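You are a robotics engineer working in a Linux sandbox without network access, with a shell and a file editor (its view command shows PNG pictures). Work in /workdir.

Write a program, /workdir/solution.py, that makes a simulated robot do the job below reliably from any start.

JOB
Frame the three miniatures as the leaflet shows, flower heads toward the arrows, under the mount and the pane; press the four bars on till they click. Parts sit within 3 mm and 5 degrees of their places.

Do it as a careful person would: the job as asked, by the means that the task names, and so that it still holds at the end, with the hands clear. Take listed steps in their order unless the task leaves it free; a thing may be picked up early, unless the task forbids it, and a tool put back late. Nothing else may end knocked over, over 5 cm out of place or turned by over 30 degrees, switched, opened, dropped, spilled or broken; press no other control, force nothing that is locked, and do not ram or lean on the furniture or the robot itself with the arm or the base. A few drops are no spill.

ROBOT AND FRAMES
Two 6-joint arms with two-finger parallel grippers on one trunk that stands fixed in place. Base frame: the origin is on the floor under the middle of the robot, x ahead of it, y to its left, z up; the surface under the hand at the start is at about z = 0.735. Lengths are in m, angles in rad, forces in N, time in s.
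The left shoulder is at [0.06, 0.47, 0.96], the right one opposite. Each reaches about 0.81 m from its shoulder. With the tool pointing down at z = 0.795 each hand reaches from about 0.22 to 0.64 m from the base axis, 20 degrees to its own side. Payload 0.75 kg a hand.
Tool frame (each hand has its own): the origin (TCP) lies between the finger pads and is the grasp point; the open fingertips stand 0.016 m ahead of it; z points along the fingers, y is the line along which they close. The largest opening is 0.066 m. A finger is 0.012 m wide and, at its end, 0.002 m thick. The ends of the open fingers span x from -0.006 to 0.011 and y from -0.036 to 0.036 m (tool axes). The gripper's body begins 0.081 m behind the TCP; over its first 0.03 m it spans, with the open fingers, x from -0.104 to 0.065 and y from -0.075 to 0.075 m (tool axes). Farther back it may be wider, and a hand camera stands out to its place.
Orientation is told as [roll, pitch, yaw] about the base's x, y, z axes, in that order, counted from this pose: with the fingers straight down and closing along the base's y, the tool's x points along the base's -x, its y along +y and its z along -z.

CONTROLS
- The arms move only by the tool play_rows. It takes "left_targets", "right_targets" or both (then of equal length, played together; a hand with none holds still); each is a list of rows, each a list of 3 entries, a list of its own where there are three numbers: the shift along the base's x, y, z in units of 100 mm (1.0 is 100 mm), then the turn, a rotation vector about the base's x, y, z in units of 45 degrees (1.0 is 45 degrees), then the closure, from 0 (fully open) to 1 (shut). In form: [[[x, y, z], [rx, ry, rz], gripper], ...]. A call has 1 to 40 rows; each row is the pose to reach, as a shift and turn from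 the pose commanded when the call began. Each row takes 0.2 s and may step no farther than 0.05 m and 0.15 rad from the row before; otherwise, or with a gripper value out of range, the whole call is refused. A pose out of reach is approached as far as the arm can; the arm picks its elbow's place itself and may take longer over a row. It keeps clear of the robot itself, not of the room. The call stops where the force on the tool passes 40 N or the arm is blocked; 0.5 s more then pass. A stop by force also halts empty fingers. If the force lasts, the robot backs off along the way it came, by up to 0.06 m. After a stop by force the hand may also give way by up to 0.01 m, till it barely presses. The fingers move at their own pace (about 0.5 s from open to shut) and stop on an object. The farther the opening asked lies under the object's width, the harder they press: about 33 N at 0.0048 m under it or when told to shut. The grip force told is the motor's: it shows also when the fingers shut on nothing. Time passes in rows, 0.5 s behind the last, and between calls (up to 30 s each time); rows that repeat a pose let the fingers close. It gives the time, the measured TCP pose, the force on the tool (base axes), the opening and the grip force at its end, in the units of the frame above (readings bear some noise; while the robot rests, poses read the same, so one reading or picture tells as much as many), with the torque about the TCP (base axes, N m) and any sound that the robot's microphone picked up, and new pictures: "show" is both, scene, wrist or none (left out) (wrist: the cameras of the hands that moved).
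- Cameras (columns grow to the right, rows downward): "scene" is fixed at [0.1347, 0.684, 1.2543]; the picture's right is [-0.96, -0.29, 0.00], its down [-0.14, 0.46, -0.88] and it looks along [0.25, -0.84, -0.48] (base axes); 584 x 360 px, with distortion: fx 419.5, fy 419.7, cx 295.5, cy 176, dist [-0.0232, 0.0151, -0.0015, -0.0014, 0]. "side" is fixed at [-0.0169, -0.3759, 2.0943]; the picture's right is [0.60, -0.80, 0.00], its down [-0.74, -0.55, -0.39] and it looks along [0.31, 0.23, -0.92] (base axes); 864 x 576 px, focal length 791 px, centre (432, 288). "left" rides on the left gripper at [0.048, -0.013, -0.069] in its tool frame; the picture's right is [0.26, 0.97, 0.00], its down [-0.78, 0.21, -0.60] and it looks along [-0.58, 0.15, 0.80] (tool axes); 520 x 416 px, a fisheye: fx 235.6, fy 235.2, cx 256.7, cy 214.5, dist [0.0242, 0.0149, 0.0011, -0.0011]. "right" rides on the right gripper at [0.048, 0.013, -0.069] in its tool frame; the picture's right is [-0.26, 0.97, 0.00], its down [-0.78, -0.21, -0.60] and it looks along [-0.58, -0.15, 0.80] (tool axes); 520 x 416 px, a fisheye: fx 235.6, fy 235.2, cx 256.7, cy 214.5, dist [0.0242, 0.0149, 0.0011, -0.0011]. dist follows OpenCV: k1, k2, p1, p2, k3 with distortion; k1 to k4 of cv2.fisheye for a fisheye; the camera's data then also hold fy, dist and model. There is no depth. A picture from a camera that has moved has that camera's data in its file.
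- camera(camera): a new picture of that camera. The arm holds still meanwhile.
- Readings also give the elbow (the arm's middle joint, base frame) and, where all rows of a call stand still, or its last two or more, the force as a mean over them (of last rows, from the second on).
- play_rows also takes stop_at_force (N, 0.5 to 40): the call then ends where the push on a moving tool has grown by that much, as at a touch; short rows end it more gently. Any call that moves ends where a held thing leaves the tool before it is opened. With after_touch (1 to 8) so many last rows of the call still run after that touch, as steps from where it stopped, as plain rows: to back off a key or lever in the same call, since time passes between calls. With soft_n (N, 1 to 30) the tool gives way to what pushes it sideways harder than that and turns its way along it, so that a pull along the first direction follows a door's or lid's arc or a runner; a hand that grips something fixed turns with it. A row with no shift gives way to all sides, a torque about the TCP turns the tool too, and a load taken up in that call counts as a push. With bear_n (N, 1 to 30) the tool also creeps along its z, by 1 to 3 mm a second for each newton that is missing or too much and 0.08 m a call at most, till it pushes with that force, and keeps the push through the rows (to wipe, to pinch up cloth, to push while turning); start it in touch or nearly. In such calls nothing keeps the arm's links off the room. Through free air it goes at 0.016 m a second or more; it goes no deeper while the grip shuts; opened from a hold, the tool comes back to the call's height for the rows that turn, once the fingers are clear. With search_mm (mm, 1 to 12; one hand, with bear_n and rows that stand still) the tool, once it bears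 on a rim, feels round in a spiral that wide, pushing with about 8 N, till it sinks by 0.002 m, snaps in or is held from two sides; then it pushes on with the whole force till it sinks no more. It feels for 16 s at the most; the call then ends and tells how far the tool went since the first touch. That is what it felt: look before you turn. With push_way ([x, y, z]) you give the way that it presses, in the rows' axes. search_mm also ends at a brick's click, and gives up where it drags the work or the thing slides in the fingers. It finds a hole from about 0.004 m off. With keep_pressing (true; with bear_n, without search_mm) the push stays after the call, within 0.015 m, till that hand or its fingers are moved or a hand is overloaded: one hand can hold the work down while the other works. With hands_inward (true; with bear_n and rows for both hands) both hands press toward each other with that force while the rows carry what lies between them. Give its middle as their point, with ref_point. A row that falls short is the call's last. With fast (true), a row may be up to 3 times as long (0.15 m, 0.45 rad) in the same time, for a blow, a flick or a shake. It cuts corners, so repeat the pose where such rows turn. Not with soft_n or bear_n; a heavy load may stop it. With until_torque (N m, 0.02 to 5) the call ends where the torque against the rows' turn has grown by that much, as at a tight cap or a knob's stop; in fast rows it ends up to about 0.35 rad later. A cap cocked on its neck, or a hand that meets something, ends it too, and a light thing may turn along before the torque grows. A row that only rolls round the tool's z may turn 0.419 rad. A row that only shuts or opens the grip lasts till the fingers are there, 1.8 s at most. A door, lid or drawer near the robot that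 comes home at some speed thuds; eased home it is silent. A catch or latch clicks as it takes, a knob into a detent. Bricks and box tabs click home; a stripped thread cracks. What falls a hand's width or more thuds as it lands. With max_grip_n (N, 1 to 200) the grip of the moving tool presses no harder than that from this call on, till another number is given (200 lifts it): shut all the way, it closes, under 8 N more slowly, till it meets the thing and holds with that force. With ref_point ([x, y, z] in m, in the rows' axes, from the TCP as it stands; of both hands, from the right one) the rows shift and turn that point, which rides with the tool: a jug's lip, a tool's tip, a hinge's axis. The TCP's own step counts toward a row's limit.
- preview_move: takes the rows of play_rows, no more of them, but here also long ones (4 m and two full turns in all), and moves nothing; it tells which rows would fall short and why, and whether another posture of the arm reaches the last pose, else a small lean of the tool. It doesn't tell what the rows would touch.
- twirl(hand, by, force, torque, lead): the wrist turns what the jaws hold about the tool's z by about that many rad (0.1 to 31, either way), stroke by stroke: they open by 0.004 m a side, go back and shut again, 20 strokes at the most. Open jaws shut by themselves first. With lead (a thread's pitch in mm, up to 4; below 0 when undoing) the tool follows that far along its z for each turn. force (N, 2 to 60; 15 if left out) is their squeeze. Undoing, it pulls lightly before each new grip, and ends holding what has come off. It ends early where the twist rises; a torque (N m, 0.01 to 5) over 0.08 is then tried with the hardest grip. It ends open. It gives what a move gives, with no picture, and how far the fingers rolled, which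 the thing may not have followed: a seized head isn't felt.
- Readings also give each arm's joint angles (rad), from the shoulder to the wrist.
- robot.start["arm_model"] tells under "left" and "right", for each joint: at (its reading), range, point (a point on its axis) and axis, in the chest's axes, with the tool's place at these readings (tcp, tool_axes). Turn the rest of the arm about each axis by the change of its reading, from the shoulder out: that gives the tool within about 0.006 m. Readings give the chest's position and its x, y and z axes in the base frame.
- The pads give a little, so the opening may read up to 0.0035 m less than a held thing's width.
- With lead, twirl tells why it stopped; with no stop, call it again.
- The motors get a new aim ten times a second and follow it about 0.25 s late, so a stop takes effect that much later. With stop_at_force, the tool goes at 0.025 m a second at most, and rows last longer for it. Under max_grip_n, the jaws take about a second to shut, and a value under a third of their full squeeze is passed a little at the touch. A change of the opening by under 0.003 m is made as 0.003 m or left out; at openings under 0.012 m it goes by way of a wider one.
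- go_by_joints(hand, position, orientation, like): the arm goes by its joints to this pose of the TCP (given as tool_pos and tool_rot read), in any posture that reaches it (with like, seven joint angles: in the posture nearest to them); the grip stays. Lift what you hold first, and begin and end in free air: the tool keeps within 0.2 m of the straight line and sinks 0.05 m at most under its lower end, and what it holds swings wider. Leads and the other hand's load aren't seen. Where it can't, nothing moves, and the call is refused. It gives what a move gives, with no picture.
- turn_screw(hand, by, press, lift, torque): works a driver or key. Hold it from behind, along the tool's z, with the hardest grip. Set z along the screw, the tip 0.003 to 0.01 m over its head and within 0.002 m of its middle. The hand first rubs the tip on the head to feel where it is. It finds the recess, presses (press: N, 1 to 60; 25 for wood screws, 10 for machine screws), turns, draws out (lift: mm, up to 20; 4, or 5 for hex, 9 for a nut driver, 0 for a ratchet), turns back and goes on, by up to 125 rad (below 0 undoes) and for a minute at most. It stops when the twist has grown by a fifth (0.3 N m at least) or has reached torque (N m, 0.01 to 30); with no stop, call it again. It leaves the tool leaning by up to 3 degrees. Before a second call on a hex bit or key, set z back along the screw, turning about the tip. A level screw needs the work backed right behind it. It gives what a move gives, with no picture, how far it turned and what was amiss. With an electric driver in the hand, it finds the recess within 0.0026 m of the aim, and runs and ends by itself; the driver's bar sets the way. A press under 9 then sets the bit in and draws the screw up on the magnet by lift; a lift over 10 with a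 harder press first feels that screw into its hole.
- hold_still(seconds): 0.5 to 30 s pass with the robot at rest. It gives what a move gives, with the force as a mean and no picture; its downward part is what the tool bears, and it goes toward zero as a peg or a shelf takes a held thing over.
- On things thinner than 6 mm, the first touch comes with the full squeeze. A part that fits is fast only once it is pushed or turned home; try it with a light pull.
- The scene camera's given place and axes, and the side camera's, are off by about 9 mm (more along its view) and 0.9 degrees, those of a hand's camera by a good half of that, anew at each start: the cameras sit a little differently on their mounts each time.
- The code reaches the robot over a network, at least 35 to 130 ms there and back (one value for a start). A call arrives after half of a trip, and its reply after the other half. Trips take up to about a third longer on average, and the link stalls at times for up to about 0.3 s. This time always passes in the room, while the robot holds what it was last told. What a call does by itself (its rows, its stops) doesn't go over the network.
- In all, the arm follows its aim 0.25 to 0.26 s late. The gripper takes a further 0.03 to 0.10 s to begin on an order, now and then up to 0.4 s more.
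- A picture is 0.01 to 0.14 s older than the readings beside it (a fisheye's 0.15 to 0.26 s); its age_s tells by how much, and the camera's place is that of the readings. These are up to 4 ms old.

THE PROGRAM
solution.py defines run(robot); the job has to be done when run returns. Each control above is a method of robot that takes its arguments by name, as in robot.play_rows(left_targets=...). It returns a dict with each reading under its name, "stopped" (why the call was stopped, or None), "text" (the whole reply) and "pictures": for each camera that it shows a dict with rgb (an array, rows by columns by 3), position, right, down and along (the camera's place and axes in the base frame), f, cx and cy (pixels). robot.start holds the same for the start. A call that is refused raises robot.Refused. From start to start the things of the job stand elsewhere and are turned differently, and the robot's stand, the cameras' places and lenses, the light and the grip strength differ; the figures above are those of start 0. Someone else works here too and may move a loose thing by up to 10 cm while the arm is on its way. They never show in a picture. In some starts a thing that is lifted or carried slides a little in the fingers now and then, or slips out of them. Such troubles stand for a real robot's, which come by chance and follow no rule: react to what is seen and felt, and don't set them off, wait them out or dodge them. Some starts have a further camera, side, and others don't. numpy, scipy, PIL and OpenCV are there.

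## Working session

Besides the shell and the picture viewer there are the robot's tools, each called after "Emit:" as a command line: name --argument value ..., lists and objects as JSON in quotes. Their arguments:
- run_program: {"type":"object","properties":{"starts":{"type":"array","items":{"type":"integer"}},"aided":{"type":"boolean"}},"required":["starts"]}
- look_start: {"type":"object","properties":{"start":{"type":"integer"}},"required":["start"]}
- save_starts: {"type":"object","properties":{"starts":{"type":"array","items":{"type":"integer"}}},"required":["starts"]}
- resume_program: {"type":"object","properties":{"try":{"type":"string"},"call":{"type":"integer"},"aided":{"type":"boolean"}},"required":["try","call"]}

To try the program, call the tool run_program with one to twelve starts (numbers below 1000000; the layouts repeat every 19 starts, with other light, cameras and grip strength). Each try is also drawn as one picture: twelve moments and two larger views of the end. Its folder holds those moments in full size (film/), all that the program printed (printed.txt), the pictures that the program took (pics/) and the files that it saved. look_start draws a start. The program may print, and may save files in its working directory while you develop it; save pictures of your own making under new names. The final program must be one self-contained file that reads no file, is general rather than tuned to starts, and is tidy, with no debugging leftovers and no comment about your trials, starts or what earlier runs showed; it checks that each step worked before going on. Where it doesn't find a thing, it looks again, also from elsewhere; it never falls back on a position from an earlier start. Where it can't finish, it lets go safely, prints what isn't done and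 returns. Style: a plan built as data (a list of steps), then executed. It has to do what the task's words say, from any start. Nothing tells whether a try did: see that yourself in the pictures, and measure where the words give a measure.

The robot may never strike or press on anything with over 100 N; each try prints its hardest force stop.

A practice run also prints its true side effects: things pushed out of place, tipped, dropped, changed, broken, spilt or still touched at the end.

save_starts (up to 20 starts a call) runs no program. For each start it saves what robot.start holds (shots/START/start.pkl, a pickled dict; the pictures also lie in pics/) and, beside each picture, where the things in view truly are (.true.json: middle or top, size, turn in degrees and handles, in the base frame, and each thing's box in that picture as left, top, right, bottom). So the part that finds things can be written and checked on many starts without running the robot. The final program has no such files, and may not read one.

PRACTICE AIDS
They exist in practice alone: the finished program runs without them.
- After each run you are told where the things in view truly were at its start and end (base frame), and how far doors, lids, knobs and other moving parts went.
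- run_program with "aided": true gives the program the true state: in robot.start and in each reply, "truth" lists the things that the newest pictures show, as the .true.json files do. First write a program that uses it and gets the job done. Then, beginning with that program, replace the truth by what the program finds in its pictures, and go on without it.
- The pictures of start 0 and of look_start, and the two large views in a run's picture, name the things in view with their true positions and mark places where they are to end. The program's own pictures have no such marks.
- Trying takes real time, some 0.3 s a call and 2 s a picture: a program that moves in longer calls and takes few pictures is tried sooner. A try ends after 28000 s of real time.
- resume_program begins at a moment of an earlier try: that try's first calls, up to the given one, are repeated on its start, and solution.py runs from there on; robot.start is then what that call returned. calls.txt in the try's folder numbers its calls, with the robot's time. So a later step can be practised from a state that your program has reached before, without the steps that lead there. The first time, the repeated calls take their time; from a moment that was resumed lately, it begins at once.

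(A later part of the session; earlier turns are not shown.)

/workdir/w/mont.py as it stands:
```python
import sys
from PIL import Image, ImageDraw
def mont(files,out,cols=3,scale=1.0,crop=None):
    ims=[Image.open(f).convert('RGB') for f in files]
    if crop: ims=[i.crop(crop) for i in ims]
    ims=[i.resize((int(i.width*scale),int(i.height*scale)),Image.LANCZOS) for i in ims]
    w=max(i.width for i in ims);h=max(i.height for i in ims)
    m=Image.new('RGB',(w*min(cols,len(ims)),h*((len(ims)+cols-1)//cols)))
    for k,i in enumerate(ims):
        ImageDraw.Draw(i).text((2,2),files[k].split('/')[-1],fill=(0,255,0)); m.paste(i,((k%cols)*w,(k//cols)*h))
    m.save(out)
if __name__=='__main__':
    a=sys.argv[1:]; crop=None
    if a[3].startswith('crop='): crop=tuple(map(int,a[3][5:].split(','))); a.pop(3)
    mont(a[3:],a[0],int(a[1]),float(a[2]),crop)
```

View /workdir/runs/055_start360/film.png

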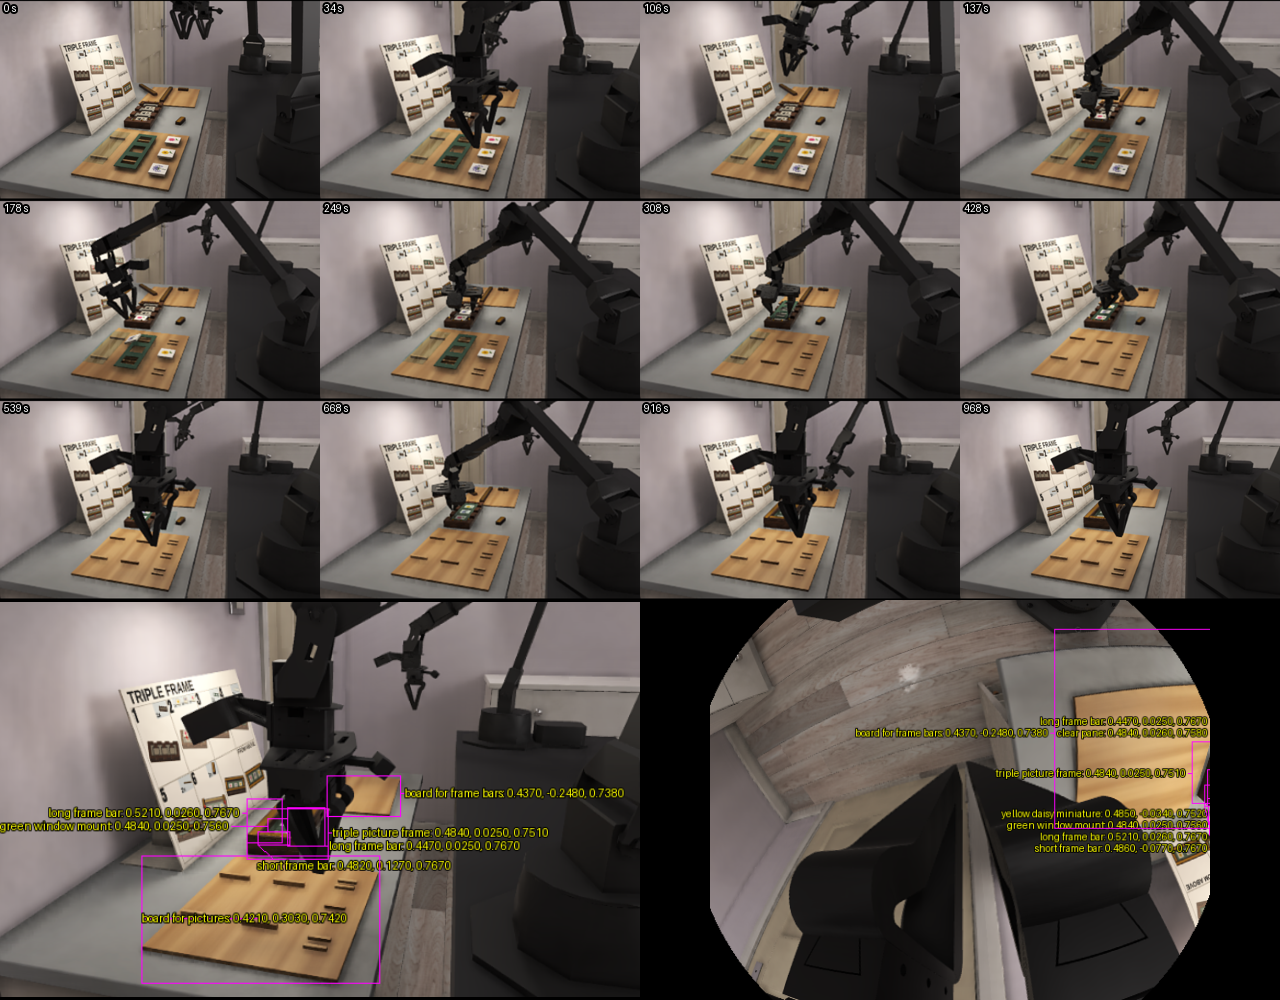

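View /workdir/runs/055_start367/film.png

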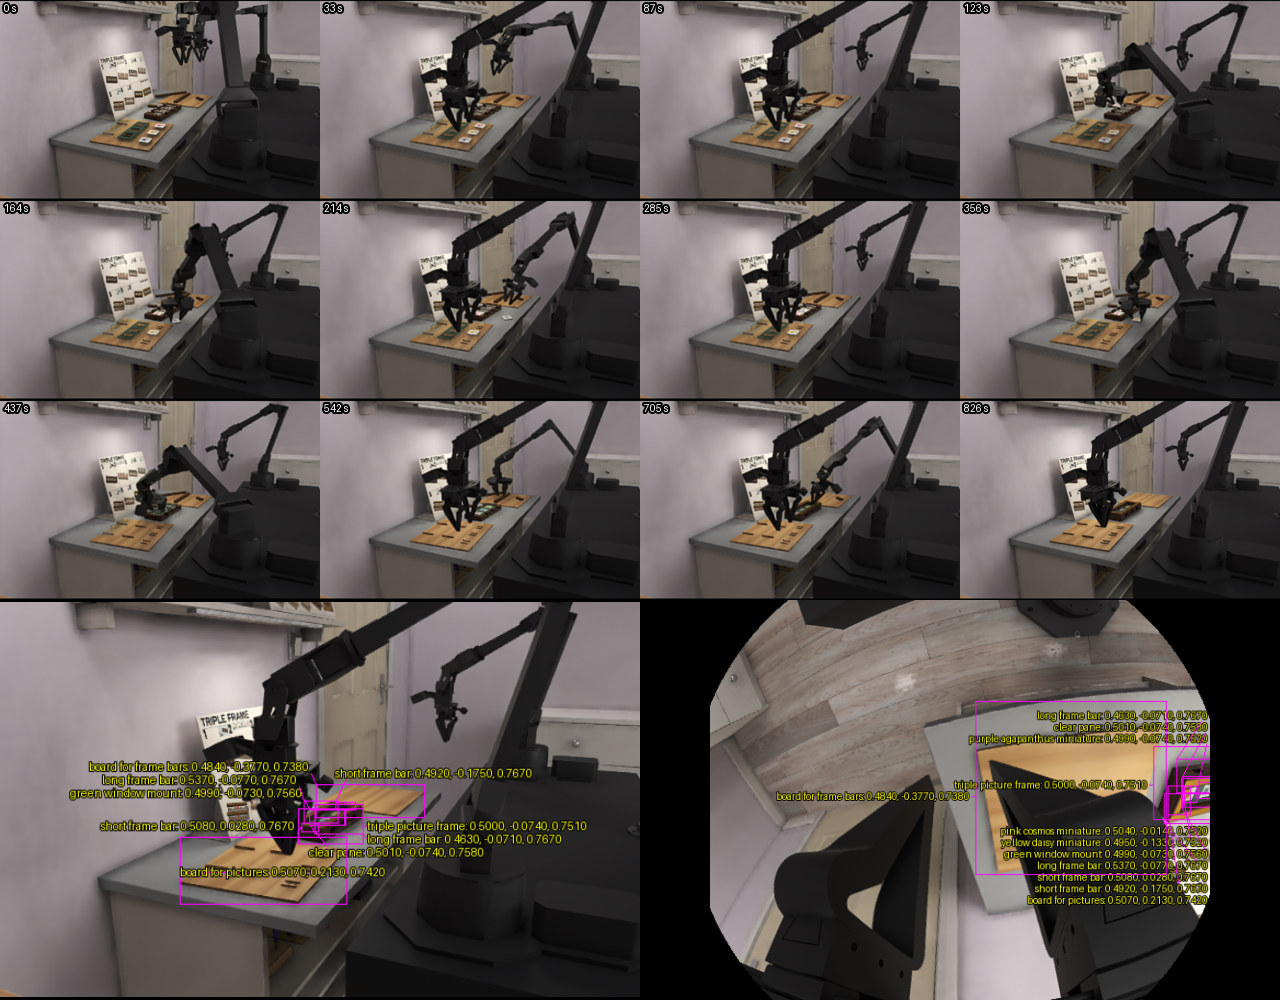

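```bash
cd /workdir; head -3 runs/055_start360/calls.txt | cut -c1-200; for s in $(seq 360 371); do cmp solution.py runs/055_start$s/solution.py; ls runs/055_start$s/pics/*.png 2>/dev/null | tail -1; done > /tmp/last.txt; cat /tmp/last.txt; python3 w/mont.py w/a.png 4 0.8 $(cat /tmp/last.txt); grep -n -E "open\(|pickle|np\.load|imread|truth|import " solution.py; grep -n "#" solution.py | grep -v -- "# -----"; cat runs/055_start360/printed.txt
```

```text
1 5.1 s play_rows
2 6.7 s play_rows
3 6.8 s camera
runs/055_start360/pics/857_right.png
runs/055_start361/pics/758_right.png
runs/055_start362/pics/655_left.png
runs/055_start363/pics/636_right.png
runs/055_start364/pics/772_right.png
runs/055_start365/pics/692_left.png
runs/055_start366/pics/669_left.png
runs/055_start367/pics/773_left.png
runs/055_start368/pics/618_right.png
runs/055_start369/pics/811_left.png
runs/055_start370/pics/813_left.png
runs/055_start371/pics/787_left.png
7:import copy
8:import itertools
9:from contextlib import suppress
10:from dataclasses import dataclass, replace
11:from functools import partial
12:from typing import Callable
14:import cv2
15:import numpy as np
16:from scipy.linalg import block_diag
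17:from scipy.ndimage import gaussian_filter1d
18:from scipy.spatial import ConvexHull
19:from scipy.spatial.transform import Rotation
lay the purple miniature in: the purple miniature slipped out of the left hand
lay the pane in: the pane slipped out of the left hand
feel that the pane lies flat: the pane is not in the frame
Done.
```

View /workdir/w/a.png

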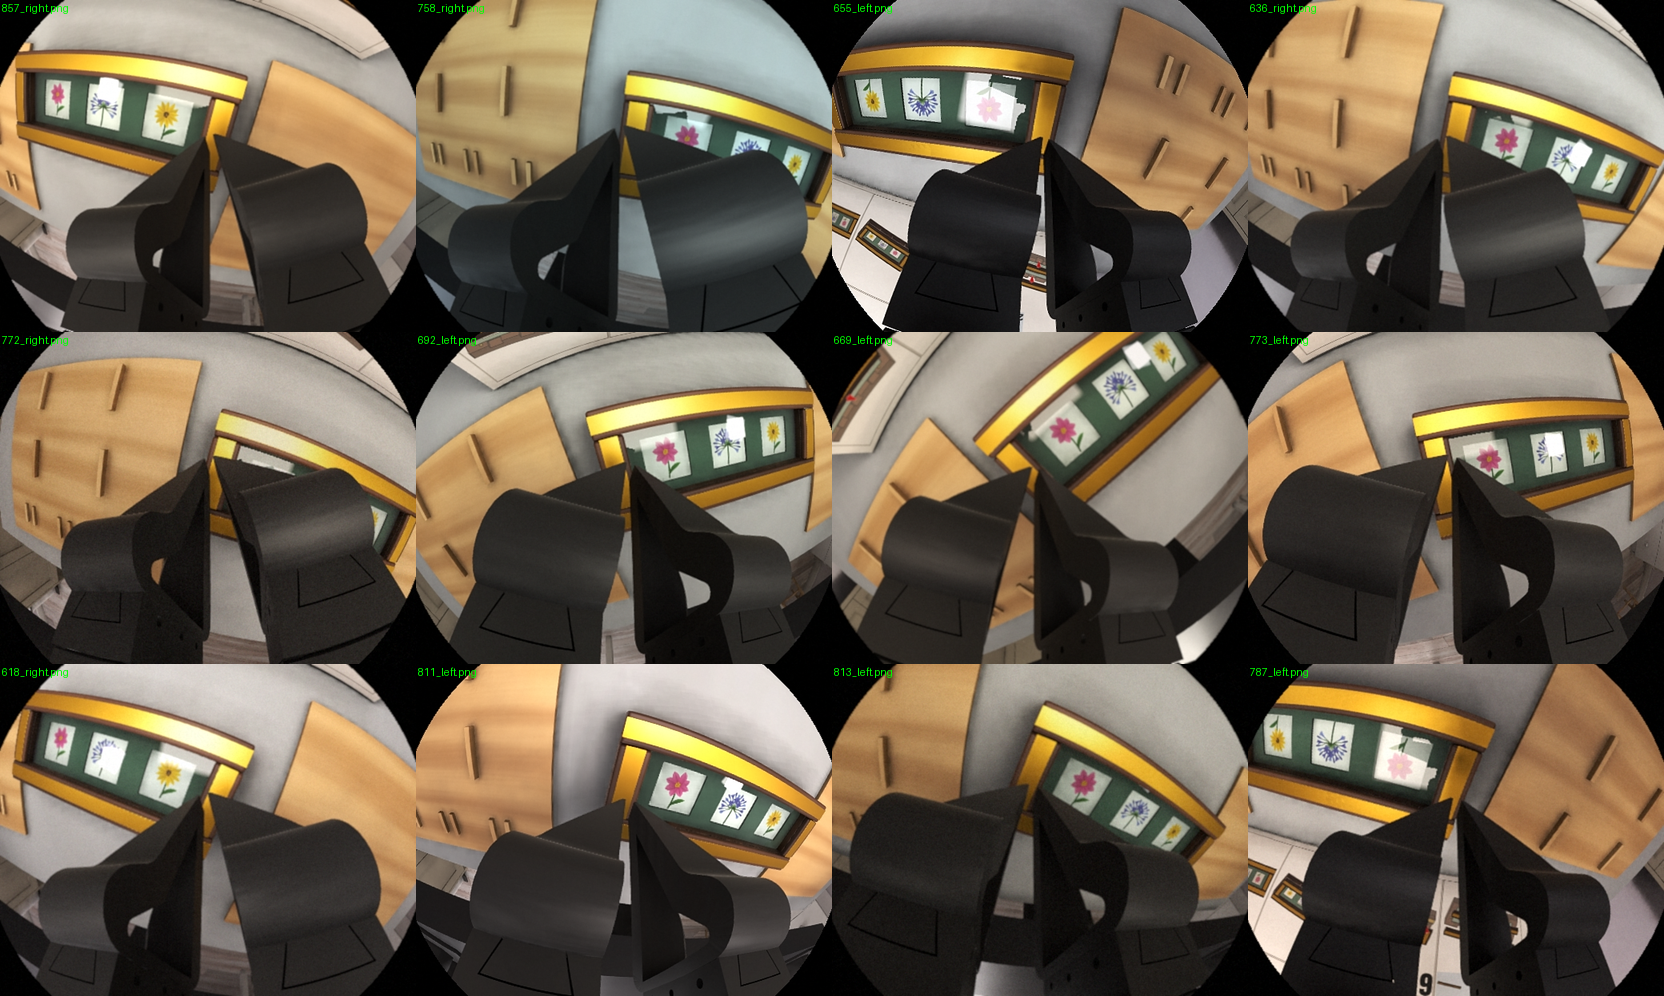

